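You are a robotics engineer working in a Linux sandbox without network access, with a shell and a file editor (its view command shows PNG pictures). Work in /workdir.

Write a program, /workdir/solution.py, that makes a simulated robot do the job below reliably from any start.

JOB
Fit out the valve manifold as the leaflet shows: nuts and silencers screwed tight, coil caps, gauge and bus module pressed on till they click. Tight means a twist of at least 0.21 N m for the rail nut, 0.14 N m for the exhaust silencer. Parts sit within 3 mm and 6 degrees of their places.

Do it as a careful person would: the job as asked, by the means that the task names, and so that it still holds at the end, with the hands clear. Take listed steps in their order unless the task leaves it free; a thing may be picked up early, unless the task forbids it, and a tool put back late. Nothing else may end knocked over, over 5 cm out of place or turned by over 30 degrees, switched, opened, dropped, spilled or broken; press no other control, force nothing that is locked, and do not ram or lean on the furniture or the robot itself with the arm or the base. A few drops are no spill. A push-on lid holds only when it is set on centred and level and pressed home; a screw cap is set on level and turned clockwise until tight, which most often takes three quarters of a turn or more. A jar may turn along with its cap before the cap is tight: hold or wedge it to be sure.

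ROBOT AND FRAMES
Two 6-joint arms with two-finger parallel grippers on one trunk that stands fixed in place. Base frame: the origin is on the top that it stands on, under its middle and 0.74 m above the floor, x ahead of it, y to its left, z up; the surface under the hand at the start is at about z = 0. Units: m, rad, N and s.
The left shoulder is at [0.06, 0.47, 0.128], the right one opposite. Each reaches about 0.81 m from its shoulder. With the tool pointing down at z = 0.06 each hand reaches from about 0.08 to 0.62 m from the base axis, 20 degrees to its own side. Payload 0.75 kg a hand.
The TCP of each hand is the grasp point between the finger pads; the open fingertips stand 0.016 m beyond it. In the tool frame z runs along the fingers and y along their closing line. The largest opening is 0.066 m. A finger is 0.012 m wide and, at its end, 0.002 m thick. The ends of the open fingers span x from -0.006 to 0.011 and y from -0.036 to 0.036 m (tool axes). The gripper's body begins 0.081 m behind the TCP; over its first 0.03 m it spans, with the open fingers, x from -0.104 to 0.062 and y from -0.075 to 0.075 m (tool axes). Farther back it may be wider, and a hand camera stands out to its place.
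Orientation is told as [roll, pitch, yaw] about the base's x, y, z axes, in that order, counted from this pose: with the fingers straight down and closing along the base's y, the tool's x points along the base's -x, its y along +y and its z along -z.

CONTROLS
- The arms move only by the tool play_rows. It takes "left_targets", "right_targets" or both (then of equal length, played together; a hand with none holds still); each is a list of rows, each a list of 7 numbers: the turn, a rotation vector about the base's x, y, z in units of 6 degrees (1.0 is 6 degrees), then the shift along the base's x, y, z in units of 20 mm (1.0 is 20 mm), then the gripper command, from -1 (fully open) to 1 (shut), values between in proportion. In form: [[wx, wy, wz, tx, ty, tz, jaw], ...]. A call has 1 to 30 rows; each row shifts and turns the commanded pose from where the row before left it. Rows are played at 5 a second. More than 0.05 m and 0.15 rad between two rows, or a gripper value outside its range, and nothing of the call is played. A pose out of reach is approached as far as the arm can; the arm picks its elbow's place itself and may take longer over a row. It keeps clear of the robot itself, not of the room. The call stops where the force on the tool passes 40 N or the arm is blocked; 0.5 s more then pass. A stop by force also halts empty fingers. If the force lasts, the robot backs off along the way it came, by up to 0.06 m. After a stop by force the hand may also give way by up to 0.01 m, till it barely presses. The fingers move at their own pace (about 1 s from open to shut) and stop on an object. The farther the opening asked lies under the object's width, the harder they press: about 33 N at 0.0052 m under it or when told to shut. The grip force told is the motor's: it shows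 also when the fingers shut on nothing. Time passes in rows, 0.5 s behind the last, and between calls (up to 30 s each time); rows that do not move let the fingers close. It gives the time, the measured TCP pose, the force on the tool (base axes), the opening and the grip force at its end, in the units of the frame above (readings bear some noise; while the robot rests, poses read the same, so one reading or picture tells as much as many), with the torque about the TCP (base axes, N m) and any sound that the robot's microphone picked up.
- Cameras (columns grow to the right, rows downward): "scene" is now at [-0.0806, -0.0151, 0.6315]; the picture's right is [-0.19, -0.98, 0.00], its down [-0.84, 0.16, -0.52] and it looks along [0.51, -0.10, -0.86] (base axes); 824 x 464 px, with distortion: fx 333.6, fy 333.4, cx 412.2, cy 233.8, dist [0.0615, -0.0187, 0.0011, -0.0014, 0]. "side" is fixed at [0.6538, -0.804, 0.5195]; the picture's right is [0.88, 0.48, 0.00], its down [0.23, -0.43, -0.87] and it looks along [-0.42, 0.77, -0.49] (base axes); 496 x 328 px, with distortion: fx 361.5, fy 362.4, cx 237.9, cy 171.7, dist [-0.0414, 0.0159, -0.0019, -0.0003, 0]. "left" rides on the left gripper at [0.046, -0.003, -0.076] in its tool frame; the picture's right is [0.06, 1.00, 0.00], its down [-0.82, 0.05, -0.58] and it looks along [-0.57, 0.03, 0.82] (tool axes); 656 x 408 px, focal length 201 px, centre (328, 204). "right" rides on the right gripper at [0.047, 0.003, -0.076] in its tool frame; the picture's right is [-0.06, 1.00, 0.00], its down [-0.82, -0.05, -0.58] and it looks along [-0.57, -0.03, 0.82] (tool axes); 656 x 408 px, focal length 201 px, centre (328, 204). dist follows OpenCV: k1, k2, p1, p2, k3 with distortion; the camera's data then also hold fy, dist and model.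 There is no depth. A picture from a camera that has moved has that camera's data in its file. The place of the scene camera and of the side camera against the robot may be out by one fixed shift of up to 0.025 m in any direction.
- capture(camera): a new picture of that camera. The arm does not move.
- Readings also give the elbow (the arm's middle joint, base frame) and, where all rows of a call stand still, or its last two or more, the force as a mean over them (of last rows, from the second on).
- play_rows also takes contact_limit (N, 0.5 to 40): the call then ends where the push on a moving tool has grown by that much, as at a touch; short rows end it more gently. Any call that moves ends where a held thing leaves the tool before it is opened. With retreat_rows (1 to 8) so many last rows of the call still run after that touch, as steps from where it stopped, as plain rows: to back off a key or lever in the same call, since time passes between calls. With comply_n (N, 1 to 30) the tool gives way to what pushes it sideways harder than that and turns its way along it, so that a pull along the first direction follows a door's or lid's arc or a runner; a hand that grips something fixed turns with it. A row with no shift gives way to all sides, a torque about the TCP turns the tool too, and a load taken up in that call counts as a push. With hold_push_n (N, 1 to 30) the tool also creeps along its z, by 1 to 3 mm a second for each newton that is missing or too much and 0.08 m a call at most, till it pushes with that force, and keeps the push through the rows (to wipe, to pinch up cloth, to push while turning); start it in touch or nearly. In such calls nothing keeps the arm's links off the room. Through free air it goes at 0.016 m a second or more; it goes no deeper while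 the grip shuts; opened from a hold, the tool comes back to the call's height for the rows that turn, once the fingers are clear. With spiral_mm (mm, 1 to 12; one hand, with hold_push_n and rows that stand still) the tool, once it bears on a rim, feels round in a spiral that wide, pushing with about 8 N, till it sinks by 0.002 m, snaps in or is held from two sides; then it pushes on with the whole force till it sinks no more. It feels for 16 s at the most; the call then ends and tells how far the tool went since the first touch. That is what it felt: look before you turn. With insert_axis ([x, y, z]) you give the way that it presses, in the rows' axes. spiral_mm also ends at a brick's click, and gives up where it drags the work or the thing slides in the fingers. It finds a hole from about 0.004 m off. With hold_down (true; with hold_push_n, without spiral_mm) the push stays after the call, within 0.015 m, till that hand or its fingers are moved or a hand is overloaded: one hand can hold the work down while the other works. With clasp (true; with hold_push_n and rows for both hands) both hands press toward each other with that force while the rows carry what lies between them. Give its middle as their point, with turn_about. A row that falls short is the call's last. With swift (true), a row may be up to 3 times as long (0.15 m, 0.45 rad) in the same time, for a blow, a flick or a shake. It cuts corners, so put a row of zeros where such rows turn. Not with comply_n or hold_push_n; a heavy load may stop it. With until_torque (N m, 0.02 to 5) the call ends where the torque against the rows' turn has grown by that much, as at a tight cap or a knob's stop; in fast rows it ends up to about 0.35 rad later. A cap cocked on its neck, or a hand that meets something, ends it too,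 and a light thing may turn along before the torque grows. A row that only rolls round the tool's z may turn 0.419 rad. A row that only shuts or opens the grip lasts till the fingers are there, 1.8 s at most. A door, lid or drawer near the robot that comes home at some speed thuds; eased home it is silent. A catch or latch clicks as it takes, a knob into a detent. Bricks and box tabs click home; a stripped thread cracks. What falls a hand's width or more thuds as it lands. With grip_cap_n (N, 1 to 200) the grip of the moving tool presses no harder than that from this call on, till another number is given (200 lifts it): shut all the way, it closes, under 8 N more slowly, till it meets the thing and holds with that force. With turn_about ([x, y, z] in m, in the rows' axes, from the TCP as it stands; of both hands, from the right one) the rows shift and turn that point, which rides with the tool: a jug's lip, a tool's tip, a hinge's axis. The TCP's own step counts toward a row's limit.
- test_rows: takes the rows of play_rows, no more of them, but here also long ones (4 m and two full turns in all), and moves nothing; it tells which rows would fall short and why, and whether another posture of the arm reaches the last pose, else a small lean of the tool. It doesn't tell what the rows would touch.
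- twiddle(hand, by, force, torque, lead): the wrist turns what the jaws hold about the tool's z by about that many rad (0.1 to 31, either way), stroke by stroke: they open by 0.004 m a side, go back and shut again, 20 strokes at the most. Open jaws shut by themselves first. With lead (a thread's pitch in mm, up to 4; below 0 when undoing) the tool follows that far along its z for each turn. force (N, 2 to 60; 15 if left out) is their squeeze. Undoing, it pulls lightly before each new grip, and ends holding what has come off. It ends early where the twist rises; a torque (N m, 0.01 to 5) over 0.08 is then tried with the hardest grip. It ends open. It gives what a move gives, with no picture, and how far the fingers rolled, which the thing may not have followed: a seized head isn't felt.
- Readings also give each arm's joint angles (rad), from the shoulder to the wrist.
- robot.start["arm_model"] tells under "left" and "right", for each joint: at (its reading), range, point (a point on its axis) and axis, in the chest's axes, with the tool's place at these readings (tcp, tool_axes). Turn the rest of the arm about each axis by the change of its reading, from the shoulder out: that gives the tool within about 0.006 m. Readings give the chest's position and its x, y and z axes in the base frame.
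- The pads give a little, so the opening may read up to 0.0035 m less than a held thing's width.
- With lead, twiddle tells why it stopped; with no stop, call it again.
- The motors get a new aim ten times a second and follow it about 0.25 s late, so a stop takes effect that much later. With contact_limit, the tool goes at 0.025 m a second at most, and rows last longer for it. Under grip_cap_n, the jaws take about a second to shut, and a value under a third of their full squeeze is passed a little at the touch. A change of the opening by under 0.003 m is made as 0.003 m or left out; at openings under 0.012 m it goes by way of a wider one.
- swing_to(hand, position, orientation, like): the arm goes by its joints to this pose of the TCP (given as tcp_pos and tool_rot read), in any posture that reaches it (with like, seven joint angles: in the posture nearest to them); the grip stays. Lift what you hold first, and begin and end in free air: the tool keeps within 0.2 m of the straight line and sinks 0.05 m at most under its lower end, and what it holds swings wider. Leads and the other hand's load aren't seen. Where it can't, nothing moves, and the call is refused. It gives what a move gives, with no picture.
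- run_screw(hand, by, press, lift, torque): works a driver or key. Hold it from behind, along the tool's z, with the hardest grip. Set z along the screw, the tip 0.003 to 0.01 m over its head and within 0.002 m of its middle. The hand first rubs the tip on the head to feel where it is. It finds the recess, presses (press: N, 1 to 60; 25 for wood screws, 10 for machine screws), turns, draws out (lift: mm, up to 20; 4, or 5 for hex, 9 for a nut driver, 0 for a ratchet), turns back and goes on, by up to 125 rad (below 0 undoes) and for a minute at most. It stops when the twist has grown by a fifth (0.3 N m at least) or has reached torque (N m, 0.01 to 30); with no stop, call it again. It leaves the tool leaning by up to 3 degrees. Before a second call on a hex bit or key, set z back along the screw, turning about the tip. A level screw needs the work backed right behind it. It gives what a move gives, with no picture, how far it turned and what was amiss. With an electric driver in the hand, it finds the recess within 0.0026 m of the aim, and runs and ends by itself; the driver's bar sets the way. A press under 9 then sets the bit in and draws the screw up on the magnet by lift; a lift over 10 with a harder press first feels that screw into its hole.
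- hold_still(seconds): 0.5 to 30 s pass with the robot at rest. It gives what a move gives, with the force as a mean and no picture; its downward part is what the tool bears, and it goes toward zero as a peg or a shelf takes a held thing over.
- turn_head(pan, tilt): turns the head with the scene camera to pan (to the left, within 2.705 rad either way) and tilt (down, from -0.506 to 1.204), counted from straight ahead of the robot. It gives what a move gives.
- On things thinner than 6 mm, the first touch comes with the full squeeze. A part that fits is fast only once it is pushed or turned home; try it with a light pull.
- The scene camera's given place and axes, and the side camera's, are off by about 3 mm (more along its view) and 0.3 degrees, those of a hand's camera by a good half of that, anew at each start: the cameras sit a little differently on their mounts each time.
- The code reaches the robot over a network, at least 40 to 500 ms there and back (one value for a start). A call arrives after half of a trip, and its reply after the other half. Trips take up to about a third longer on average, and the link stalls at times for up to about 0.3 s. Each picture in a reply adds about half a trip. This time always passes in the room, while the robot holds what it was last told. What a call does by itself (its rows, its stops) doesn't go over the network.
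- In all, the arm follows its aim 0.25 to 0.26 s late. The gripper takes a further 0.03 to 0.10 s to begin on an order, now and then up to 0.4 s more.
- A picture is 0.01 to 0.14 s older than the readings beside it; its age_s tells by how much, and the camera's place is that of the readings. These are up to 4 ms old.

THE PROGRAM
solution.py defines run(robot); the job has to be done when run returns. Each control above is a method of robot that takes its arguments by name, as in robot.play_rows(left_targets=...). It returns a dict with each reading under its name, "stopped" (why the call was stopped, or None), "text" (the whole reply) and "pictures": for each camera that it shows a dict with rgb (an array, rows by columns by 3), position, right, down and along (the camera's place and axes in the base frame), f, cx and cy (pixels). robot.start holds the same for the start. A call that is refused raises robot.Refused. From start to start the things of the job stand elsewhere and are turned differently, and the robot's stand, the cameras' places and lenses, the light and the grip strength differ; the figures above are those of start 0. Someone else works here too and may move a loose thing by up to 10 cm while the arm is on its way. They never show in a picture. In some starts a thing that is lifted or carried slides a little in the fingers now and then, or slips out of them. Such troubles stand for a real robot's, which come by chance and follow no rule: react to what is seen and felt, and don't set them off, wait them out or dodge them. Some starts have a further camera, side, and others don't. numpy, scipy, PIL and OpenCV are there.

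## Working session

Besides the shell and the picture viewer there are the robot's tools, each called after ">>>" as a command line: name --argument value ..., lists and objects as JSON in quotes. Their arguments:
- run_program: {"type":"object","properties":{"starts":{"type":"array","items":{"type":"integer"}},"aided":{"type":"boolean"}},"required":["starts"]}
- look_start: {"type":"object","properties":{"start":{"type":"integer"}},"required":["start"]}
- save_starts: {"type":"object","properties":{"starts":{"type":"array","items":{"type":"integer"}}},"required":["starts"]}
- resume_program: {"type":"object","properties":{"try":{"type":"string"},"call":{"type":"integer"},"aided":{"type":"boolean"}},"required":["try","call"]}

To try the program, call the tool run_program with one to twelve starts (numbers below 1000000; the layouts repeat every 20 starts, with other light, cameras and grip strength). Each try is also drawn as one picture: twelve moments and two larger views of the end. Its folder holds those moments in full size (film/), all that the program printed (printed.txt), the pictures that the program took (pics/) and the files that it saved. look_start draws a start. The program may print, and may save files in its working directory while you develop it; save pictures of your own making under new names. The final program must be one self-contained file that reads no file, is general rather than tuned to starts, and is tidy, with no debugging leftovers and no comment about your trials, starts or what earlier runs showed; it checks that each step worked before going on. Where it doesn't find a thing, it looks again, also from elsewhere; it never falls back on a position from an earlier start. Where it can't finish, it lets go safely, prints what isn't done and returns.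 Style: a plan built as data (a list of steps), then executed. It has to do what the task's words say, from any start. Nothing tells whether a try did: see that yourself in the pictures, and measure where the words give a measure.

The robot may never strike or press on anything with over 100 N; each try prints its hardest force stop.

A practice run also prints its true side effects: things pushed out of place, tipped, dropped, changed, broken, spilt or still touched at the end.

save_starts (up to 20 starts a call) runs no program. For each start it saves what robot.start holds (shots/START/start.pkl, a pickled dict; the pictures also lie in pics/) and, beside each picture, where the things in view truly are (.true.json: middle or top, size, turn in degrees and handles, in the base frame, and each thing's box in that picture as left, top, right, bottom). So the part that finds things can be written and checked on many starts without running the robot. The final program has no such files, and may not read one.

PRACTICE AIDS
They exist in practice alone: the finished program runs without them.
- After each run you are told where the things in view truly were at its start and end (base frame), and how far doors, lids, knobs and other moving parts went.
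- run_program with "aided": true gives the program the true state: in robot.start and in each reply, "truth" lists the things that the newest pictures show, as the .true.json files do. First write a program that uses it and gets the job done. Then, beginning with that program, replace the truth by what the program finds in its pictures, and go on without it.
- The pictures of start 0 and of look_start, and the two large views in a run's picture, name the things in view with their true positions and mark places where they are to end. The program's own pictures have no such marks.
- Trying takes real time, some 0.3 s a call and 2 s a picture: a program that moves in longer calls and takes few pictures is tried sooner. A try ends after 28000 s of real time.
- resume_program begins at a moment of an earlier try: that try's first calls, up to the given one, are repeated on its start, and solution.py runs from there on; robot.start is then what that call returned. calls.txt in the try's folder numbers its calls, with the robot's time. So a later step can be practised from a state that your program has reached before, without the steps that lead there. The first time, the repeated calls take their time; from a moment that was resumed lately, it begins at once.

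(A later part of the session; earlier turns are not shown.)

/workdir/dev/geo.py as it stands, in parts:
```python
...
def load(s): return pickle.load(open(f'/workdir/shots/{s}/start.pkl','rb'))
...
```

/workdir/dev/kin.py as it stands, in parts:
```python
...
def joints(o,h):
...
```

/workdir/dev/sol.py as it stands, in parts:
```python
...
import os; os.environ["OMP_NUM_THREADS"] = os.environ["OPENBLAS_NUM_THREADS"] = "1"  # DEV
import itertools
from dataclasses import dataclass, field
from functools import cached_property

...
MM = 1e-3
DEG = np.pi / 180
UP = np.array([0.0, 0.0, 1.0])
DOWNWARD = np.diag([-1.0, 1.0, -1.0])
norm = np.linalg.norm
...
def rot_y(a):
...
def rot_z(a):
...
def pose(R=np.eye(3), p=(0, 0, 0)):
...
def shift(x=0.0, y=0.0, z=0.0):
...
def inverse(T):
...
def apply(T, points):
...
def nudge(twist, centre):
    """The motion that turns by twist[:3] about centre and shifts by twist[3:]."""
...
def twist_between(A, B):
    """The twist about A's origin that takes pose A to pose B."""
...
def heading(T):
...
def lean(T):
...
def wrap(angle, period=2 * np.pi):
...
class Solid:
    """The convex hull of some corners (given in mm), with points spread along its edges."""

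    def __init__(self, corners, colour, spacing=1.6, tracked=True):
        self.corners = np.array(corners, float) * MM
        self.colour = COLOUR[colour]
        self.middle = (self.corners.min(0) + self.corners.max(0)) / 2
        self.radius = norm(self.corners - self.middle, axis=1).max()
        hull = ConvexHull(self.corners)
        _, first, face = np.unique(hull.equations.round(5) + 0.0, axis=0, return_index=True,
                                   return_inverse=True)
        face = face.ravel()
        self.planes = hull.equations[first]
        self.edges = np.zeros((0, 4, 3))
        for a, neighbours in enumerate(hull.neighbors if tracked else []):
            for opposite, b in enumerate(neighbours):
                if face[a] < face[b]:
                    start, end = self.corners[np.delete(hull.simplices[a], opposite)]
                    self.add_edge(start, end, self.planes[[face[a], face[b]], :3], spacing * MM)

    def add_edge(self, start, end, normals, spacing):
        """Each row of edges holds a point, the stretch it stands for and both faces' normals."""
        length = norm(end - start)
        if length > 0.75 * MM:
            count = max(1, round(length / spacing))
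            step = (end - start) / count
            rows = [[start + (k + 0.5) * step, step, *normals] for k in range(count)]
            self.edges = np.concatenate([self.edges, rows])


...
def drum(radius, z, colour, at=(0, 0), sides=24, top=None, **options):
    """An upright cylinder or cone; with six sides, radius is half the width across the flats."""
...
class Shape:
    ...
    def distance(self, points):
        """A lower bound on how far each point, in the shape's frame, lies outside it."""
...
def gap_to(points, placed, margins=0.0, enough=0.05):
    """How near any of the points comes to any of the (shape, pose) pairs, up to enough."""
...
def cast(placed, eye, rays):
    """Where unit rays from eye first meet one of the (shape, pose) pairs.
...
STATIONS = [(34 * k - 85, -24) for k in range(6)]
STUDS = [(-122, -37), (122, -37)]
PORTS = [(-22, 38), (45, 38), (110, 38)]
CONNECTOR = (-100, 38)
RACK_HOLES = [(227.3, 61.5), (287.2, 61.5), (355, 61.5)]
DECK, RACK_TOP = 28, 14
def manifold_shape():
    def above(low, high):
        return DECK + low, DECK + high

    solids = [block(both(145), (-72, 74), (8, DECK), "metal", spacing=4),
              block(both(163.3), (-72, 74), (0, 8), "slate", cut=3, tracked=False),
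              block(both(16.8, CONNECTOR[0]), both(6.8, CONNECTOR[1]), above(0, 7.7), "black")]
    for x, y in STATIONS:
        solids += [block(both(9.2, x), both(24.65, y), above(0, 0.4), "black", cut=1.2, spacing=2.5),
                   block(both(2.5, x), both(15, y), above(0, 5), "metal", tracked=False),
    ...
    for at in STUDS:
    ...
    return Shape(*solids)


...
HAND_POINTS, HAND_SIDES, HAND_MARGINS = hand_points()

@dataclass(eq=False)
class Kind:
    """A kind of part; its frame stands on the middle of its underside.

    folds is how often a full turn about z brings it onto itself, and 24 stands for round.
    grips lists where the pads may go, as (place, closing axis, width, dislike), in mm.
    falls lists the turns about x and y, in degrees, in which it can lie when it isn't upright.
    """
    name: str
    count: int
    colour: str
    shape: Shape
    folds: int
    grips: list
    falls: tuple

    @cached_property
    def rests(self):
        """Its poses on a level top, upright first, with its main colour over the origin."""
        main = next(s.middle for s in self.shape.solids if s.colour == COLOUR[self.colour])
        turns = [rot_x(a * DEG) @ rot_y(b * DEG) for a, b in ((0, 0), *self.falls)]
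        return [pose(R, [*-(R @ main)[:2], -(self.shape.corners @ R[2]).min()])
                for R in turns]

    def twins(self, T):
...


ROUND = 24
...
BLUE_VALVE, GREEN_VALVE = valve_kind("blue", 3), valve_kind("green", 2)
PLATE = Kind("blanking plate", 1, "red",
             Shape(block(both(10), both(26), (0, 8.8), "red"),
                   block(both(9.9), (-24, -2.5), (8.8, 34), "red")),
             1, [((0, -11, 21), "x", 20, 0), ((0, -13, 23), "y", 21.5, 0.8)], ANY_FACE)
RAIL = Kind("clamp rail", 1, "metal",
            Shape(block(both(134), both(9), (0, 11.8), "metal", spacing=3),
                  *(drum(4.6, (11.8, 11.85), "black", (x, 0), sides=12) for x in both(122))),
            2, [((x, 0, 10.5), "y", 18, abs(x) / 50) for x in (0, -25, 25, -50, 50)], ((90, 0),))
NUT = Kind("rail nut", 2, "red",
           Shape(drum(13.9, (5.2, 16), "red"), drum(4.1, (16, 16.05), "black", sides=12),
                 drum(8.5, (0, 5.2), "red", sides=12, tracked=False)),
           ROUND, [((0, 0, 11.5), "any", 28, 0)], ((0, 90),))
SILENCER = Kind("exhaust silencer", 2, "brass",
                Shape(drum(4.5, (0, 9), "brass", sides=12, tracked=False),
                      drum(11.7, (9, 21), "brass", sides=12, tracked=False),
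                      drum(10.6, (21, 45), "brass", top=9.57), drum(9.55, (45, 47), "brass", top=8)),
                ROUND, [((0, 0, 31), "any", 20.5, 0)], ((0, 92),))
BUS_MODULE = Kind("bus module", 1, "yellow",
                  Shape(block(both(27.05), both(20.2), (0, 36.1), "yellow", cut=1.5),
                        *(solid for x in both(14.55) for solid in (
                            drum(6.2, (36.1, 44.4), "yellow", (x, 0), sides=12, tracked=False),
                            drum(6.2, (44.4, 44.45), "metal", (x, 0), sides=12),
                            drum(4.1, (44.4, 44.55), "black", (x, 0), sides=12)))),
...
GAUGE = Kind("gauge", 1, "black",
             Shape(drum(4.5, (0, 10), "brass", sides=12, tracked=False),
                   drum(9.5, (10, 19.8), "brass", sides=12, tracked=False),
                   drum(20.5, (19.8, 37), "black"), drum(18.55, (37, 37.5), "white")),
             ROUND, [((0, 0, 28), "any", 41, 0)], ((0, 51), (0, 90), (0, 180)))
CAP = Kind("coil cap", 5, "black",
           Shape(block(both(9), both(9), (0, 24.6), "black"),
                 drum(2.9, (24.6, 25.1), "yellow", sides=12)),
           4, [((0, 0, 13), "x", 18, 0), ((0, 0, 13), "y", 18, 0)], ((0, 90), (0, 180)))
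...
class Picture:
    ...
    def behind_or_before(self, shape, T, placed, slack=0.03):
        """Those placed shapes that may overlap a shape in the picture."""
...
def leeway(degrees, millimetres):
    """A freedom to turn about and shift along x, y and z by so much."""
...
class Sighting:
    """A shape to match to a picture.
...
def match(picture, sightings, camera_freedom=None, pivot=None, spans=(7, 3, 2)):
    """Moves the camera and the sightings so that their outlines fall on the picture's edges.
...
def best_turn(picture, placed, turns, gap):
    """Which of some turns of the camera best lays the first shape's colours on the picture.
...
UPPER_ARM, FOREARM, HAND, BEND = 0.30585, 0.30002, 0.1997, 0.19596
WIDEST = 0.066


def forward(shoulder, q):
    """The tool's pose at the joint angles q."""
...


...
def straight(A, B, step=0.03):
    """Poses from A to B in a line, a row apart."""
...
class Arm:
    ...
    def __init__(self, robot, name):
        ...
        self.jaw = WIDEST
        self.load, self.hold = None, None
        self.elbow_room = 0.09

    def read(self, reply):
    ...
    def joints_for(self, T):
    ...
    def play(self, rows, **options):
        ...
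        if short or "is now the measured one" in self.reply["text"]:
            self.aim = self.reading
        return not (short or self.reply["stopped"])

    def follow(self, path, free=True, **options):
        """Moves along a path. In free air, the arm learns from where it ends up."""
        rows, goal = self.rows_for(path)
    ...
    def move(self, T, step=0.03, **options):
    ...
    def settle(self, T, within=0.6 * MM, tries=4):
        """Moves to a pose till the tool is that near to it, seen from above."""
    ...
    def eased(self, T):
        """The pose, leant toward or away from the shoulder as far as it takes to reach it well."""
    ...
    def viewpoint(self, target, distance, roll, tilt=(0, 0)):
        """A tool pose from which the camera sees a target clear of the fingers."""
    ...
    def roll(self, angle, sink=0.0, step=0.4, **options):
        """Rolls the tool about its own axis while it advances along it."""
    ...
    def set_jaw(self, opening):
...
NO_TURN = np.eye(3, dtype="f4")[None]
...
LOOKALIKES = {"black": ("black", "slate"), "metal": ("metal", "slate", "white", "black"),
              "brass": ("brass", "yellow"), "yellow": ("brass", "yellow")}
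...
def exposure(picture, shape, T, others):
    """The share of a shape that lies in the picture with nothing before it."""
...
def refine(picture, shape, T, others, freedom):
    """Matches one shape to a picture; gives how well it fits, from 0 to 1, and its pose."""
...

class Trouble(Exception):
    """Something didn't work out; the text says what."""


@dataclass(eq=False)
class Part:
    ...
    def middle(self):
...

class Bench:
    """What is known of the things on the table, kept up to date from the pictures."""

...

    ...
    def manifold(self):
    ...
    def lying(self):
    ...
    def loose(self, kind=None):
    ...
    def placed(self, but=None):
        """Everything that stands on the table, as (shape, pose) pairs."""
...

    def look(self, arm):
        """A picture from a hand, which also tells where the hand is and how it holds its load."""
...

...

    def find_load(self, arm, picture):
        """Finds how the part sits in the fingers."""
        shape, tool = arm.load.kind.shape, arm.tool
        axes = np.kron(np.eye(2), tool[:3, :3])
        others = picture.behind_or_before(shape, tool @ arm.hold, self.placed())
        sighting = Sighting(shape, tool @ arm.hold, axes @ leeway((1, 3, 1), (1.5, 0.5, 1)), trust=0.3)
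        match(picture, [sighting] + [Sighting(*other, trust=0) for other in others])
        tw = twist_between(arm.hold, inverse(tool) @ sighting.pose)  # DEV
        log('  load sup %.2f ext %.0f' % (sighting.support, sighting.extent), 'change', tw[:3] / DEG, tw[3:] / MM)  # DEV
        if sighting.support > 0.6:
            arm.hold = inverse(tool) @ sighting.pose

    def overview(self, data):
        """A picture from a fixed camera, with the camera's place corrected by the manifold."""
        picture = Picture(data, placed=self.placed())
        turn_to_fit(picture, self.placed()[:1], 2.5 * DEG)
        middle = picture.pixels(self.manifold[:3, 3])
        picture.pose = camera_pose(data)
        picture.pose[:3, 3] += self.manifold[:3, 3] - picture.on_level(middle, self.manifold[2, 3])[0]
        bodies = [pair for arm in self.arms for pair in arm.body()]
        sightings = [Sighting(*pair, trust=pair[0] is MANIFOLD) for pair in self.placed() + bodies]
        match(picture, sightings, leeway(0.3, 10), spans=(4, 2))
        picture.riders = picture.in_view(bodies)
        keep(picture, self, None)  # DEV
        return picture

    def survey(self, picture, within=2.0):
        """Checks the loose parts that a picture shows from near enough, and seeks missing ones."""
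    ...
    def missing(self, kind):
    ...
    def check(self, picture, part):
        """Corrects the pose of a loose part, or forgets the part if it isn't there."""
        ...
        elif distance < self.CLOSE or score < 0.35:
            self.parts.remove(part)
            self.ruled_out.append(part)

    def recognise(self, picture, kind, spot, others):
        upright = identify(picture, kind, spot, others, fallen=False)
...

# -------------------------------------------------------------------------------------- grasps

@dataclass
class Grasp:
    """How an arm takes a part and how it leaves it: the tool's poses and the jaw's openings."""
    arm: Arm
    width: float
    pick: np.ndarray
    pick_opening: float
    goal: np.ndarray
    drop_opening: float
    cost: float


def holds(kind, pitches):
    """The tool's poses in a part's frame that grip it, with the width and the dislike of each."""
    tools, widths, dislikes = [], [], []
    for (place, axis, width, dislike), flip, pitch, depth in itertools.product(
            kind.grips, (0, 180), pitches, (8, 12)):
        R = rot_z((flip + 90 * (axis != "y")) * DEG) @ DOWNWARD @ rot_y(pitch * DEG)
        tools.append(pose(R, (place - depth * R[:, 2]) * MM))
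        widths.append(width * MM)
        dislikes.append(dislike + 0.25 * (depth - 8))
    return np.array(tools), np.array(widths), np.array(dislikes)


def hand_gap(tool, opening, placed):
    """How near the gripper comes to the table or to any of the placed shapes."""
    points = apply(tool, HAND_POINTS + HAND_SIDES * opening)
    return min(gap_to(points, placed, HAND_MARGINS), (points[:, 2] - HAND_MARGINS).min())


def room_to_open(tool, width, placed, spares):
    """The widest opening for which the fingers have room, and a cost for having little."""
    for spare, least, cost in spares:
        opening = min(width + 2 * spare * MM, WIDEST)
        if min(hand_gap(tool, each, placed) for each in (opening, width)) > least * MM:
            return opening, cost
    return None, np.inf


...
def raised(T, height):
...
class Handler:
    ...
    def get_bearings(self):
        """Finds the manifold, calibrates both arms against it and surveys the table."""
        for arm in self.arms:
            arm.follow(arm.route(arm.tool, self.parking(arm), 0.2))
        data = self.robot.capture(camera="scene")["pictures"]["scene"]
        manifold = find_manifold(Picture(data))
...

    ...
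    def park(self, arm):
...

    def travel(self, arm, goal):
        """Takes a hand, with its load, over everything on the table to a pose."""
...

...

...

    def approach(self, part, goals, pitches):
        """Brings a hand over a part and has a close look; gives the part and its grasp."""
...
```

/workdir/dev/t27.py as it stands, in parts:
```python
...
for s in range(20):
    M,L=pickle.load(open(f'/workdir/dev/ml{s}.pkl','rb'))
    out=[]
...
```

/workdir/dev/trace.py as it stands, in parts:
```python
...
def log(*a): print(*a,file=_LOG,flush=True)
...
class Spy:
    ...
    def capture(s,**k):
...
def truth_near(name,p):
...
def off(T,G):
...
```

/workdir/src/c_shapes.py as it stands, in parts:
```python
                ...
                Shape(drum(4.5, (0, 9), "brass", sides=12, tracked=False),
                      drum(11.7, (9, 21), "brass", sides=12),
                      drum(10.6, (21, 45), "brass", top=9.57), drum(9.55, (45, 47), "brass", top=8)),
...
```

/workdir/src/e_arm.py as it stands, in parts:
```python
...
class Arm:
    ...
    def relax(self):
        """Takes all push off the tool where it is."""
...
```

View /workdir/v/a.png

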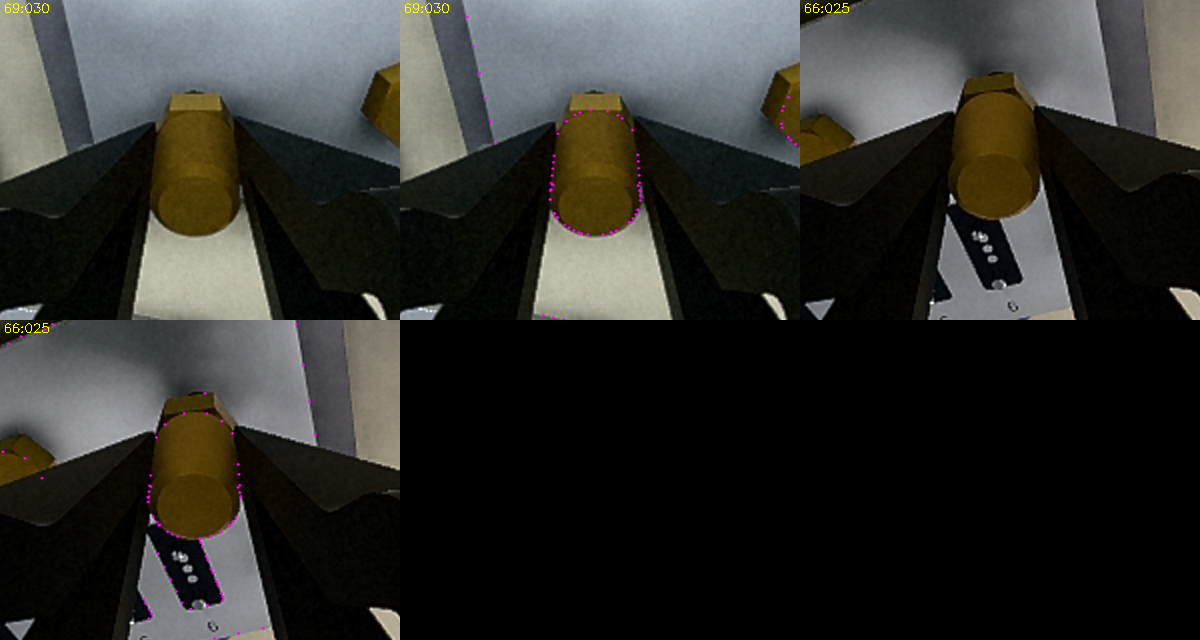

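```bash
cd /workdir && cat > dev/ed.py <<'E'
import glob
def path(f): return glob.glob(f'/workdir/src/{f}_*.py')[0] if len(f)==1 else f
def sub(f,a,b,n=1):
    f=path(f); s=open(f).read(); assert s.count(a)>=1,(f,a); assert n==0 or s.count(a)==1,('many',a); open(f,'w').write(s.replace(a,b))
def cut(f,a,b,new):
    f=path(f); s=open(f).read(); i=s.index(a); j=s.index(b,i+1) if b else len(s); open(f,'w').write(s[:i]+new+s[j:])
E
cat > /tmp/e.py <<'E'
import sys; sys.path.insert(0,'/workdir/dev')
from ed import *
sub('b','''    """The convex hull of some corners (given in mm), with points spread along its edges."""

    def __init__(self, corners, colour, spacing=1.6, tracked=True):
''','''    """The convex hull of some corners (given in mm), with points spread along its edges.

    tracked tells how much its edges count in a picture, from not at all to fully.
    """

    def __init__(self, corners, colour, spacing=1.6, tracked=1.0):
''')
sub('b','''self.planes[[face[a], face[b]], :3], spacing * MM)
''','''self.planes[[face[a], face[b]], :3], spacing * MM)
        self.edges[:, 1] *= tracked
''')
sub('c','tracked=False','tracked=0',0)
sub('c','drum(11.7, (9, 21), "brass", sides=12)','drum(11.7, (9, 21), "brass", sides=12, tracked=0.3)')
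cut('g','class Trouble','@dataclass(eq=False)\nclass Part','')
sub('e','''def forward(shoulder, q):''','''class Trouble(Exception):
    """Something didn't work out; the text says what."""


def forward(shoulder, q):''')
sub('e','''        self.load, self.hold = None, None
''','''        self.load, self.hold, self.dropped = None, None, None
''')
sub('e','''            self.aim = self.reading
''','''            self.aim = self.reading
        if self.load and ("left the tool" in self.reply["text"] or self.opening < 6 * MM):
            self.load, self.dropped = None, self.load
            raise Trouble(f"the {self.dropped.kind.name} slipped out of the fingers")
''')
sub('g','''class Bench:''','''@dataclass(eq=False)
class Seat:
    """A place for a part, as a pose in the manifold's frame.

    Coming down, the part meets it at the height entry. It then sinks to the height rest, and the
    remainder of the way it has to be pressed or screwed.
    """
    name: str
    kind: Kind
    place: np.ndarray
    entry: float = 0.0
    rest: float = 0.0


def misfit(kind, T, goal):
    """How far a part at T is from a goal pose: aside, above and turned."""
    local, (*aside, above) = inverse(goal) @ T, T[:3, 3] - goal[:3, 3]
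    turn = wrap(heading(local), 2 * np.pi / kind.folds) * (kind.folds != ROUND)
    return norm(aside), above, np.hypot(lean(local), turn)


class Bench:''')
sub('g','''    def look(self, arm):''','''    def goal(self, seat):
        return self.manifold @ seat.place

    def sits(self, seat, T):
        """Whether a part at T rests in a seat."""
        aside, above, turned = misfit(seat.kind, T, self.goal(seat))
        return aside < 2.2 * MM and above < seat.rest + 2 * MM and turned < 5 * DEG

    def forget(self, part):
        self.parts.remove(part)
        self.ruled_out.append(part)

    def locate(self, picture, part, freedom=leeway(3, 3)):
        """Corrects the pose of a part that may be tilted; tells whether it is there."""
        others = picture.behind_or_before(part.kind.shape, part.pose, self.placed(but=part))
        score, T = refine(picture, part.kind.shape, part.pose, others, freedom)
        log('  locate', part.kind.name, '%.2f' % score, off(T, part.pose), truth_near(part.kind.name, T[:3, 3]))  # DEV
        if score > 0.5:
            part.pose = T
        return score > 0.5

    def look(self, arm):''')
sub('g','''            self.parts.remove(part)
            self.ruled_out.append(part)

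    def recognise''','''            self.forget(part)

    def recognise''')
cut('g','    def find_load','    def overview','''    def find_load(self, arm, picture):
        """Finds how the part sits in the fingers, where it may have slid or swung."""
        shape, tool = arm.load.kind.shape, arm.tool
        freedom = np.kron(np.eye(2), tool[:3, :3]) @ leeway((1, 3, 1), (1.5, 0.5, 1.2))
        others = picture.behind_or_before(shape, tool @ arm.hold, self.placed())

        def fit(T):
            sighting = Sighting(shape, T, freedom, trust=0.3)
            match(picture, [sighting] + [Sighting(*other, trust=0) for other in others])
            return sighting

        def colours(T):
            return best_turn(picture, [(shape, T)] + others, NO_TURN, 4)[0]

        best = fit(tool @ arm.hold)
        first = best.support  # DEV
        if best.support < 0.85:
            slid = [tool @ nudge(np.r_[0, a * DEG, 0, x * MM, 0, z * MM], UP * 0.01) @ arm.hold
                    for a in range(-24, 25, 12) for x in range(-8, 9, 4) for z in range(-4, 9, 4)]
            rival = max(map(fit, sorted(slid, key=colours)[-4:]), key=lambda s: s.support)
            best = rival if rival.support > best.support + 0.07 else best
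        tw = twist_between(arm.hold, inverse(tool) @ best.pose)  # DEV
        log('  load sup %.2f>%.2f ext %.0f' % (first, best.support, best.extent), 'change', tw[:3] / DEG, tw[3:] / MM)  # DEV
        if best.support > 0.55:
            arm.hold = inverse(tool) @ best.pose

''')
open('/workdir/src/h_grasp.py','w').write('''

# -------------------------------------------------------------------------------------- grasps

@dataclass
class Grasp:
    """How an arm takes a part to a seat: the tool's pose at the part and the jaw's openings."""
    arm: Arm
    width: float
    pick: np.ndarray
    pick_opening: float
    seat: Seat
    drop_opening: float
    cost: float


def hand_gap(tool, opening, placed):
    """How near the gripper comes to the table or to any of the placed shapes."""
    points = apply(tool, HAND_POINTS + HAND_SIDES * opening)
    table = (points[:, 2] - HAND_MARGINS).min()
    return table if table < -2 * MM else min(gap_to(points, placed, HAND_MARGINS), table)


def awkwardness(arm, tools):
    """A cost for each of an array of tool poses; infinite where the arm can't work so."""
    strain, slant = arm.strain(tools), np.arccos(np.clip(-tools[..., 2, 2], -1, 1))
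    usable = (strain < 1) & (slant < 62 * DEG) & (np.abs(tools[..., 2, 1]) < 0.5)
    cost = strain ** 2 + slant + slant ** 2 + 8 * np.abs(tools[..., 2, 1])
    return np.where(usable, cost, np.inf)


class Planner:
    """Works out how to take one part to a seat, if need be by way of other places."""

    PITCHES = (*range(-180, 180, 15), -52, -38, -8, 8, 38, 52)
    # By how many mm each finger may stand off the part, the room that it then needs, and the cost.
    PICK_SPARES = ((9, 2.0, 0), (6, 1.5, 0.4), (3.5, 1, 1.2), (2.5, -1, 6))
    DROP_SPARES = ((5, 2.0, 0), (3.5, 1, 0.2), (2.5, 0, 1))
    EASY = 4

    def __init__(self, bench, part):
        self.bench, self.part, self.kind = bench, part, part.kind
        self.placed, self.known = bench.placed(but=part), {}
        self.turns = self.kind.twins(np.eye(4))
        holds = []
        for (place, axis, width, dislike), flip, pitch, depth in itertools.product(
                self.kind.grips, (0, 180), self.PITCHES, (8, 12)):
            R = rot_z((flip + 90 * (axis != "y")) * DEG) @ DOWNWARD @ rot_y(pitch * DEG)
            holds.append((pose(R, (place - depth * R[:, 2]) * MM), width * MM, dislike + depth / 4 - 2))
        self.tools, self.widths, self.dislikes = map(np.array, zip(*holds))

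    def room_to_open(self, tool, width, spares):
        """The widest opening for which the fingers have room, and a cost for having little."""
        key = (tool.round(4) + 0.0).tobytes(), spares
        if key not in self.known:
            self.known[key] = None, np.inf
            shut = hand_gap(tool, width, self.placed)
            for spare, least, cost in spares:
                opening = min(width + 2 * spare * MM, WIDEST)
                if shut > least * MM and hand_gap(tool, opening, self.placed) > least * MM:
                    self.known[key] = opening, cost
                    break
        return self.known[key]

    def grasp(self, start, seats, limit=np.inf):
        """The easiest way to take the part from a pose to one of some seats, or None."""
        goals = np.array([self.bench.goal(seat) for seat in seats])
        picks = start @ self.turns[:, None] @ self.tools
        drops = goals[:, None, None] @ self.turns[:, None] @ self.tools
        best = None
        for arm in self.bench.arms:
            travel = 0.1 * norm(picks[..., :3, :] - arm.tool[:3], axis=(-2, -1))
            costs = self.dislikes + travel + awkwardness(arm, picks) + 1.5 * awkwardness(arm, drops)
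            for flat in np.argsort(costs, axis=None):
                goal, turn, hold = index = np.unravel_index(flat, costs.shape)
                if costs[index] >= limit:
                    break
                pick, width = picks[turn, hold], self.widths[hold]
                pick_opening, cost = self.room_to_open(pick, width, self.PICK_SPARES)
                if costs[index] + cost < limit:
                    drop_opening, extra = self.room_to_open(drops[index], width, self.DROP_SPARES)
                    if costs[index] + cost + extra < limit:
                        limit = costs[index] + cost + extra
                        seat = replace(seats[goal], place=seats[goal].place @ self.turns[turn])
                        best = Grasp(arm, width, pick, pick_opening, seat, drop_opening, limit)
        return best

    @cached_property
    def free_spots(self):
        """Some clear places on the table: between the arms, and in easy reach of each."""
        level = self.bench.manifold[2, 3]
        grid = np.mgrid[0.1:0.5:0.02, -0.44:0.45:0.02, level:level + 1].reshape(3, -1).T
        probes = grid + UP * 4 * MM
        room = np.min([shape.distance(apply(inverse(T), probes)) for shape, T in self.placed], 0)
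        cramped = 3 * np.maximum(0.055 - room + min(self.kind.shape.radius, 0.05), 0)
        ranges = np.array([norm((grid - arm.shoulder)[:, :2], axis=1) for arm in self.bench.arms])
        spots = []
        for cost in (ranges.max(0), *(np.abs(ranges - 0.38) + 0.2 * np.abs(grid[:, 1]))):
            cost = np.where(room > 0.04, cost + cramped, np.inf)
            for _ in range(2):
                if np.isfinite(cost.min()):
                    spots.append(grid[cost.argmin()])
                    cost[norm(grid - spots[-1], axis=1) < 0.07] = np.inf
        return [inverse(self.bench.manifold) @ shift(*spot) for spot in spots]

    def on_table(self, rests, angles):
        """Seats on the table in which the part has room."""
        seats = [Seat("the table", self.kind, spot @ pose(rot_z(angle * DEG)) @ rest)
                 for spot in self.free_spots for rest in rests for angle in angles]
        points = self.kind.shape.edges[::5, 0]
        return [seat for seat in seats
                if gap_to(apply(self.bench.goal(seat), points), self.placed) > 0.01]

    @cached_property
    def stands(self):
        """Seats in which the part can be set down upright; one with a stem needs a hole."""
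        if not self.kind.stem:
            return self.on_table(self.kind.rests[:1], range(0, 360 // self.kind.folds, 30))
        holes = [np.r_[at, RACK_TOP] * MM for at in RACK_HOLES]
        others = [part.middle for part in self.bench.lying() if part is not self.part]
        return [Seat("the rack", self.kind, shift(*hole - UP * self.kind.stem), self.kind.stem)
                for hole in holes
                if all(norm((p - apply(self.bench.manifold, hole))[:2]) > 0.04 for p in others)]

    @cached_property
    def beds(self):
        """Seats in which the part can be laid down in other ways."""
        return self.on_table(self.kind.rests[1:], range(0, 360, 45))

    def by_way_of(self, stops, seats, limit=np.inf):
        """The first grasp of the easiest way to some seats that leads over one of some stops."""
        best = None
        for stop in stops if seats else ():
            first = self.grasp(self.part.pose, [stop], limit)
            second = first and self.grasp(self.bench.goal(stop), seats, limit - first.cost)
            if second:
                limit = first.cost + second.cost
                best = replace(first, cost=limit)
        return best

    def first_move(self, seat):
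        """The grasp with which to begin taking the part to a seat, or None."""
        direct = self.grasp(self.part.pose, [seat])
        if direct and direct.cost < self.EASY:
            return direct
        return (self.by_way_of(self.stands, [seat], direct.cost - 1 if direct else np.inf) or direct
                or self.by_way_of(self.beds, [seat] + self.stands[::2])
                or self.by_way_of(self.beds[::3], self.beds[::7]))

    def spare_seat(self, arm):
        """A seat in which an arm can leave the part as it now holds it, and the opening there."""
        for seats in (self.stands, self.beds):
            seats = [replace(seat, place=seat.place @ turn) for seat in seats for turn in self.turns]
            tools = np.array([self.bench.goal(seat) @ inverse(arm.hold) for seat in seats])
            costs = awkwardness(arm, tools) if seats else []
            for k in np.argsort(costs)[:np.isfinite(costs).sum()]:
                opening, _ = self.room_to_open(tools[k], arm.opening + 2 * MM, self.DROP_SPARES)
                if opening:
                    return seats[k], opening
        raise Trouble(f"there is nowhere to leave the {self.kind.name}")
''')
sub('a','from dataclasses import dataclass, field','from dataclasses import dataclass, replace')
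sub('c','''when it isn't upright.
''','''when it isn't upright.
    stem is the length of a stem that keeps it from standing anywhere but in a hole.
''')
sub('c','''    falls: tuple
''','''    falls: tuple
    stem: float = 0.0
''')
sub('c','((0, 92),))','((0, 92),), 9 * MM)')
sub('c','((0, 51), (0, 90), (0, 180)))','((0, 51), (0, 90), (0, 180)), 10 * MM)')
cut('i','    def approach(',None,'''    def view(self, target, distance=0.17):
        """A picture of a point from the hand that gets there more easily, or None."""
        options = [(arm, arm.viewpoint(target, distance, roll * DEG, (tilt * DEG, 0)), tilt)
                   for arm in self.arms for roll in range(-120, 121, 60)
                   for tilt in range(-30, 61, 15)]
        options.sort(key=lambda o: o[0].strain(o[1]) + abs(o[2]) / 30 + 0.1 * norm(o[1] - o[0].tool))
        for arm, T, _ in options:
            if arm.strain(T) < 1 and hand_gap(T, WIDEST, self.bench.placed()) > 0.015:
                arm.jaw = WIDEST
                self.travel(arm, T)
                return self.bench.look(arm)
        return None

    def survey_near(self, target, distance=0.17):
        picture = self.view(target, distance)
        if picture:
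            self.bench.survey(picture, within=1.5 * distance)

    def survey_all(self, camera):
        for arm in self.arms:
            self.park(arm)
        self.bench.survey(self.bench.overview(self.robot.capture(camera=camera)["pictures"][camera]))

    def surveys(self, kind):
        """Surveys one place after another, the likeliest first, and pauses after each."""
        bench = self.bench
        for part in [part for part in bench.ruled_out if part.kind is kind][-1:]:
            yield self.survey_near(part.middle * [1, 1, 0], 0.23)
        for camera in sorted({"scene", "side"} & set(self.robot.start["pictures"])):
            yield self.survey_all(camera)
        for part in bench.loose():
            alike = part.kind.colour in LOOKALIKES.get(kind.colour, [kind.colour])
            if alike and part.seen_from > bench.CLOSE:
                yield self.survey_near(part.middle)
        for y, x in itertools.product(np.linspace(-0.56, 0.56, 8), (0.12, 0.3, 0.48)):
            yield self.survey_near(np.array([x, y, 0]), 0.23)

    def search(self, kind):
        """Looks about till all parts of a kind are known; those that turn up are seen from near."""
        bench, known = self.bench, list(self.bench.parts)
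        for _ in self.surveys(kind) if bench.missing(kind) else ():
            for part in bench.loose(kind):
                if part not in known and part.seen_from > bench.CLOSE:
                    self.survey_near(part.middle)
            if not bench.missing(kind):
                return

    def choose(self, seat):
        """The loose part that is best taken to a seat, and the first grasp of it."""
        bench = self.bench
        self.search(seat.kind)

        def effort(planner):
            grasp = planner.grasp(planner.part.pose, [seat])
            in_the_way = gap_to(planner.part.middle[None], bench.placed()[:1]) < 0.03
            return not (in_the_way and planner.part.middle[2] > DECK * MM), grasp.cost if grasp else np.inf

        for planner in sorted((Planner(bench, part) for part in bench.loose(seat.kind)), key=effort):
            grasp = planner.first_move(seat)
            if grasp:
                log('  choose', grasp.arm.name, 'cost %.1f' % grasp.cost, grasp.seat.name, planner.part.pose[:3, 3] / MM, 'slant %.0f' % (180 - lean(grasp.pick) / DEG))  # DEV
                return planner.part, grasp
        for part in bench.loose(seat.kind):
            bench.forget(part)
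        raise Trouble(f"no {seat.kind.name} was found that can be gripped")

    def approach(self, part, grasp):
        """Brings a hand over a part and has a close look; gives the grasp as it then has to be."""
        bench, name = self.bench, part.kind.name
        for looks in range(5):
            arm = grasp.arm
            over = arm.eased(raised(grasp.pick, max(0.04, 0.075 - grasp.pick[2, 3])))
            miss = twist_between(arm.tool, over)
            if looks and norm(miss[3:]) < 0.015 and norm(miss[:3]) < 0.3:
                return grasp
            arm.jaw, part.seen_from = grasp.pick_opening, 1.0
            self.travel(arm, over)
            bench.survey(bench.look(arm), within=0.22)
            if part in bench.parts and part.seen_from > bench.CLOSE:
                self.survey_near(part.middle)
            if part not in bench.parts:
                raise Trouble(f"the {name} is not where it was")
            grasp = Planner(bench, part).grasp(part.pose, [grasp.seat])
            if grasp is None:
                raise Trouble(f"the {name} can't be gripped as planned")
        raise Trouble(f"the {name} can't be made out")

    def pick(self, part, grasp):
        """Picks a part up; gives the grasp that was used."""
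        grasp = self.approach(part, grasp)
        arm, over = grasp.arm, grasp.arm.tool
        if abs(arm.jaw - grasp.pick_opening) > MM:
            arm.set_jaw(grasp.pick_opening)
        arm.move(raised(grasp.pick, min(0.028, over[2, 3] - grasp.pick[2, 3])), 0.01)
        arm.move(raised(grasp.pick, 2 * MM), 0.007, free=False)
        if norm(arm.tool[:3, 3] - grasp.pick[:3, 3]) < 7 * MM:
            arm.settle(grasp.pick, tries=2)
            log('  pick miss', twist_between(grasp.pick, arm.tool)[3:] / MM, 'cost %.1f' % grasp.cost)  # DEV
            hold = inverse(arm.tool) @ part.pose
            arm.set_jaw(0)
            if abs(arm.opening + 1.5 * MM - grasp.width) < 4 * MM:
                planned = inverse(grasp.pick) @ part.pose
                arm.load, arm.hold = part, shift(*(hold - planned)[:3, 3] * [1, 0, 1]) @ planned
                return grasp
            arm.set_jaw(grasp.pick_opening)
        arm.move(over)
        raise Trouble(f"the fingers missed the {part.kind.name}")

    def lower(self, arm, seat, aside=np.zeros(2)):
        """Brings the load over a seat and lowers it; tells whether it went in."""
        bench, shape = self.bench, seat.kind.shape
        foot = shape.corners[shape.corners[:, 2] < MM]

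        def at(height):
            return shift(*aside, height) @ bench.goal(seat) @ inverse(arm.hold)

        def miss():
            return apply(arm.tool @ arm.hold, foot) - apply(at(0) @ arm.hold, foot)

        self.travel(arm, arm.eased(at(seat.entry + 18 * MM)))
        for height in (12, 7):
            bench.look(arm)
            arm.move(at(seat.entry + height * MM))
        bench.look(arm)
        for height in np.geomspace(4, 1.2, 6 if seat.entry else 1):
            arm.move(at(seat.entry + height * MM))
            if norm(miss()[:, :2], axis=1).max() < 0.4 * MM + shape.radius / 400:
                break
        log('  hover', off(arm.tool @ arm.hold, bench.goal(seat)), 'slant %.0f' % (180 - lean(arm.tool) / DEG))  # DEV
        count = 2 + int((seat.entry - seat.rest) / (3 * MM))
        for height in np.linspace(seat.entry - MM, seat.rest - 2.5 * MM, count):
            moved = arm.move(at(height), free=False)
            log('   down', off(arm.tool @ arm.hold, bench.goal(seat)), 'to %.1f' % (height / MM))  # DEV
            if not moved or miss()[:, 2].mean() > height + 3 * MM:
                break
        bench.look(arm)
        log('  lowered', seat.kind.name, bench.sits(seat, arm.tool @ arm.hold), off(arm.tool @ arm.hold, bench.goal(seat)), truth_near(seat.kind.name, arm.tool[:3, 3]))  # DEV
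        return bench.sits(seat, arm.tool @ arm.hold)

    def insert(self, arm, seat):
        """Puts the load into a seat, aiming a little aside when it keeps catching on the rim."""
        for aside in ((0, 0), (0, 0), (1, 0), (-1, 0), (0, 1), (0, -1)):
            clicks = arm.clicks
            if self.lower(arm, seat, np.array(aside) * MM) or arm.clicks > clicks or not seat.entry:
                return
        raise Trouble(f"the {seat.kind.name} does not go into {seat.name}")

    def withdraw(self, arm, opening):
        """Opens the fingers and lifts them clear."""
        arm.load = None
        arm.relax()
        arm.set_jaw(opening)
        near = raised(arm.tool, 0.02)
        arm.follow(straight(arm.tool, near, 0.01) + straight(near, arm.eased(raised(near, 0.025))))

    def let_go(self, arm, opening):
        """Leaves the load where it is and looks how it has come to rest."""
        part, part.pose = arm.load, arm.tool @ arm.hold
        self.withdraw(arm, opening)
        picture = self.bench.look(arm)
        if not self.bench.locate(picture, part):
            self.bench.check(picture, part)

    def recover(self):
        """Frees both hands after some trouble."""
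        for arm in self.arms:
            if arm.dropped:
                arm.dropped.pose = arm.tool @ arm.hold
                self.bench.forget(arm.dropped)
                arm.dropped = None
                arm.move(arm.eased(raised(arm.tool, 0.04)))
            elif arm.load:
                seat, opening = Planner(self.bench, arm.load).spare_seat(arm)
                self.insert(arm, seat)
                self.let_go(arm, opening)
''')
open('/workdir/src/j_fitting.py','w').write('''

# ------------------------------------------------------------------------------------- fitting

class Fitter(Handler):
    """Carries out the steps of the plan; each raises Trouble unless it is seen or felt to work."""

    PUSHES = (6, 12, 17, 22, 26, 30)
    STROKE = 4.7
    WRIST_FRICTION = 0.08
    # For each thread: its pitch, and the twist that makes it tight.
    THREADS = {NUT: (1.25 * MM, 0.21), SILENCER: (1.0 * MM, 0.14)}

    def __init__(self, robot):
        super().__init__(robot)
        self.fitted = {}

    @property
    def clicks(self):
        return sum(arm.clicks for arm in self.arms)

    def confirm(self, seat, part):
        """Notes that a part sits in a seat, if it does."""
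        part.fitted = part in self.bench.parts and self.bench.sits(seat, part.pose)
        self.fitted[seat] = part
        log('  confirm', seat.name, part.fitted, off(part.pose, self.bench.goal(seat)))  # DEV
        if not part.fitted:
            del self.fitted[seat]
            raise Trouble(f"the {seat.kind.name} does not sit right on {seat.name}")

    def set_on(self, seat, press=False):
        """Fetches a part and puts it in its seat; tells whether it clicked."""
        for _ in range(5):
            part, grasp = self.choose(seat)
            grasp, clicks = self.pick(part, grasp), self.clicks
            arrived = grasp.seat.name == seat.name
            self.insert(grasp.arm, grasp.seat)
            if arrived and press:
                self.push(grasp.arm, clicks)
            self.let_go(grasp.arm, grasp.drop_opening)
            if arrived:
                self.confirm(seat, part)
                return self.clicks > clicks
        raise Trouble(f"the {seat.kind.name} can't be turned the right way")

    def push(self, arm, clicks):
        """Pushes down, harder and harder, till there have been more clicks than so many."""
        T = raised(arm.tool, -1.5 * MM)
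        for force in self.PUSHES:
            if self.clicks > clicks or not arm.follow([T], free=False, push=force):
                break
            log('   pushed', force)  # DEV

    def upright_over(self, seat, height):
        """The arm that best reaches a seat from straight above, and its tool's pose there."""
        T = raised(self.bench.goal(seat), height) @ pose(rot_z(90 * DEG) @ DOWNWARD)
        return min(self.arms, key=lambda arm: norm(T[:3, 3] - arm.shoulder)), T

    def press_on(self, seat):
        """Puts a part on and presses it till it clicks, if need be with the shut fingertips."""
        if seat not in self.fitted and self.set_on(seat, press=True):
            return
        top = 1 - cast([(seat.kind.shape, np.eye(4))], UP, -UP[None])[0][0] + FINGERTIP
        arm, T = self.upright_over(seat, top + 0.03)
        arm.jaw, clicks = 0.0, self.clicks
        self.travel(arm, arm.eased(T))
        self.bench.look(arm)
        for height in (12, 7, 4):
            arm.move(self.upright_over(seat, top + height * MM)[1])
        arm.move(self.upright_over(seat, top - MM)[1], free=False)
        self.push(arm, clicks)
        self.withdraw(arm, 0)
        if self.clicks <= clicks:
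            self.inspect(seat)
            raise Trouble(f"the {seat.kind.name} does not click")

    def height_on(self, seat, arm):
        """Looks how far a screwed part still is from the end of its thread."""
        part = self.fitted[seat]
        if not self.bench.locate(self.bench.look(arm), part, leeway(0, (0.2, 0.2, 2))):
            self.withdraw(arm, arm.jaw)
            self.inspect(seat)
            raise Trouble(f"the {seat.kind.name} can't be made out")
        return part.pose[2, 3] - self.bench.goal(seat)[2, 3]

    def strokes(self, seat):
        """Grips a screwed part anew for one stroke after another; yields the arm and the turn left."""
        (*_, level), _, width, _ = seat.kind.grips[0]
        part, opening = self.fitted[seat], (width + 10) * MM
        height = part.pose[2, 3] - self.bench.goal(seat)[2, 3]
        part.pose = raised(self.bench.goal(seat), height)
        arm, _ = self.upright_over(seat, 0)

        def gripping():
            T = self.upright_over(seat, height + (level + 8) * MM)[1]
            return T @ pose(rot_z(-self.STROKE / 2 - arm.joints_for(T)[5]))

        arm.jaw = opening
        self.travel(arm, arm.eased(raised(gripping(), 0.035)))
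        height = self.height_on(seat, arm)
        arm.move(raised(gripping(), 0.026))
        arm.move(raised(gripping(), 2 * MM), 0.01)
        for _ in range(16):
            height = self.height_on(seat, arm)
            arm.settle(gripping())
            log('  grip', 'height %.2f' % (height / MM), off(arm.tool, gripping()))  # DEV
            arm.set_jaw(0)
            arm.follow([raised(arm.tool, -0.5 * MM)], free=False, push=3 * (height > seat.rest - MM))
            yield arm, opening, 2 * np.pi * height / self.THREADS[seat.kind][0]
            arm.relax()
            arm.set_jaw(opening)
            arm.roll(-self.STROKE / 2 - arm.joints[5])
        self.withdraw(arm, opening)
        raise Trouble(f"the {seat.kind.name} does not get tight")

    def run_down(self, seat):
        """Screws a nut down to just short of the rail, which it would lever up if it bore alone."""
        for arm, opening, left in self.strokes(seat):
            turn = min(left - 5, self.STROKE)
            if turn < 0.5 or not arm.roll(turn, until_torque=0.15) and left < 8 or turn < self.STROKE:
                self.withdraw(arm, opening)
                return

    def tighten(self, seat):
        """Screws a part down till it has twice withstood the twist that makes it tight."""
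        stiff = 0
        for arm, opening, left in self.strokes(seat):
            if not stiff:
                turn, step = (self.STROKE, 0.4) if left > self.STROKE + 4 else (3.5, 0.12)
                if arm.roll(turn, step, until_torque=0.15):
                    continue
            stiff = stiff + 1 if self.withstands(arm, self.THREADS[seat.kind][1]) else 0
            if stiff >= 2 and left < 9:
                self.withdraw(arm, opening)
                return

    def withstands(self, arm, torque):
        """Turns on little by little; tells whether the twist gets over a torque and stays there."""
        twists = [0, 0]
        for _ in range(8):
            arm.roll(0.07)
            twists.append(arm.twist - self.WRIST_FRICTION)
            if np.mean(twists[-3:]) > torque:
                return True
        return False

    def inspect(self, *seats):
        """Looks whether the parts still sit in their seats."""
        bench, picture = self.bench, None
        for seat in sorted(seats, key=lambda seat: seat.place[0, 3]):
            part = self.fitted[seat]
            if (picture is None or norm(part.middle - picture.pose[:3, 3]) > 0.2
                    or exposure(picture, seat.kind.shape, part.pose, bench.placed(but=part)) < 0.7):
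                picture = self.view(part.middle)
            if picture and not bench.locate(picture, part, leeway(1.5, 2)):
                bench.check(picture, part)
            self.confirm(seat, part)
''')
open('/workdir/src/k_plan.py','w').write('''

# ------------------------------------------------------------------------------------ the plan

def seat_for(kind, name, at, level, entry, rest=0):
    return Seat(name, kind, shift(*np.r_[at, DECK + level] * MM), entry * MM, rest * MM)


LINE_UP = (BLUE_VALVE, GREEN_VALVE, BLUE_VALVE, PLATE, GREEN_VALVE, BLUE_VALVE)
STATION_SEATS = [seat_for(kind, f"station {k + 1}", STATIONS[k], 0, 5.5)
                 for k, kind in enumerate(LINE_UP)]
RAIL_SEAT = seat_for(RAIL, "the studs", np.mean(STUDS, axis=0), 34, 24)
NUT_SEATS = [seat_for(NUT, f"stud {k + 1}", at, 46, 12, 7.5) for k, at in enumerate(STUDS)]
SILENCER_SEATS = [seat_for(SILENCER, f"exhaust {k + 1}", at, -9, 9, 4)
                  for k, at in enumerate(PORTS[1:])]
PRESSED_SEATS = [seat_for(BUS_MODULE, "the connector", CONNECTOR, 0, 7.7, 1),
                 seat_for(GAUGE, "the gauge port", PORTS[0], -10, 10, 1),
                 *(seat_for(CAP, f"coil {k + 1}", (x, y + 15), 30, 8, 1)
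                   for k, (x, y) in enumerate(STATIONS) if LINE_UP[k] is not PLATE)]

# Each step is an action followed by the seats that it concerns.
PLAN = [
    (Fitter.get_bearings,),
    *((Fitter.set_on, seat) for seat in STATION_SEATS),
    (Fitter.inspect, *STATION_SEATS),
    (Fitter.set_on, RAIL_SEAT),
    (Fitter.set_on, NUT_SEATS[0]),
    (Fitter.run_down, NUT_SEATS[0]),
    (Fitter.set_on, NUT_SEATS[1]),
    (Fitter.tighten, NUT_SEATS[1]),
    (Fitter.tighten, NUT_SEATS[0]),
    *((action, seat) for seat in SILENCER_SEATS for action in (Fitter.set_on, Fitter.tighten)),
    *((Fitter.press_on, seat) for seat in PRESSED_SEATS),
    (Fitter.inspect, *NUT_SEATS, *SILENCER_SEATS, *PRESSED_SEATS),
]
TRIES = 8


def describe(step):
    action, *seats = step
    return " ".join([action.__name__.replace("_", " "),
                     ", ".join(f"{seat.kind.name} ({seat.name})" for seat in seats)]).strip()


def attempt(fitter, action, *seats):
    """Frees the hands if need be and carries out an action; tells whether it worked."""
    log('=====', describe((action, *seats)))  # DEV
    try:
        fitter.recover()
        action(fitter, *seats)
        return True
    except (Trouble, fitter.robot.Refused) as trouble:
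        print(f"{describe((action, *seats[:1]))}: {trouble}")
        log('TROUBLE', trouble)  # DEV
        return False


def run(robot):
    robot = Spy(robot)  # DEV
    fitter, done, tries = Fitter(robot), [], Counter()
    while len(done) < len(PLAN):
        step = next(step for step in PLAN if step not in done)
        tries[step] += 1
        if tries[step] > TRIES:
            break
        if attempt(fitter, *step):
            done.append(step)
        done = [step for step in done if all(seat in fitter.fitted for seat in step[1:])]
    any(attempt(fitter, Fitter.stand_clear) for _ in range(3))
    for step in PLAN:
        if step not in done:
            print("Not done:", describe(step))
    if len(done) == len(PLAN):
        print("The manifold is fitted out.")
''')
sub('a','import itertools\n','import itertools\nfrom collections import Counter\n')
sub('i','''    def travel(self''','''    def stand_clear(self):
        for arm in self.arms if self.bench else ():
            self.park(arm)

    def travel(self''')
sub('i','''        for arm in self.arms:
            self.park(arm)
        self.bench.survey(self.bench.overview''','''        self.stand_clear()
        self.bench.survey(self.bench.overview''')
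sub('e','WIDEST = 0.066','WIDEST, FINGERTIP = 0.066, 0.0165')
E
python /tmp/e.py && cat > build.py <<'E'
import glob,sys,re
dev='final' not in sys.argv
files=sorted(glob.glob('/workdir/src/[a-y]_*.py'))
s=''.join(open(f).read() for f in files)
if dev:
    open('/workdir/dev/sol.py','w').write(s)
    for a in sys.argv[1:]: s+='\n\n'+open(a).read()
    if len(sys.argv)>1: open('/workdir/solution.py','w').write(s)
else:
    s=''.join(l for l in s.splitlines(True) if not l.rstrip().endswith('# DEV'))
    open('/workdir/solution.py','w').write(s)
compile(s,'s','exec')
E
python build.py dev/trace.py && python -m pyflakes solution.py 2>&1 | head; df -h /workdir | tail -1; du -sh runs
```

```text
python3.13: No module named pyflakes
/dev/vda        252G  3.5G   78G   5% /
2.1G	runs
```

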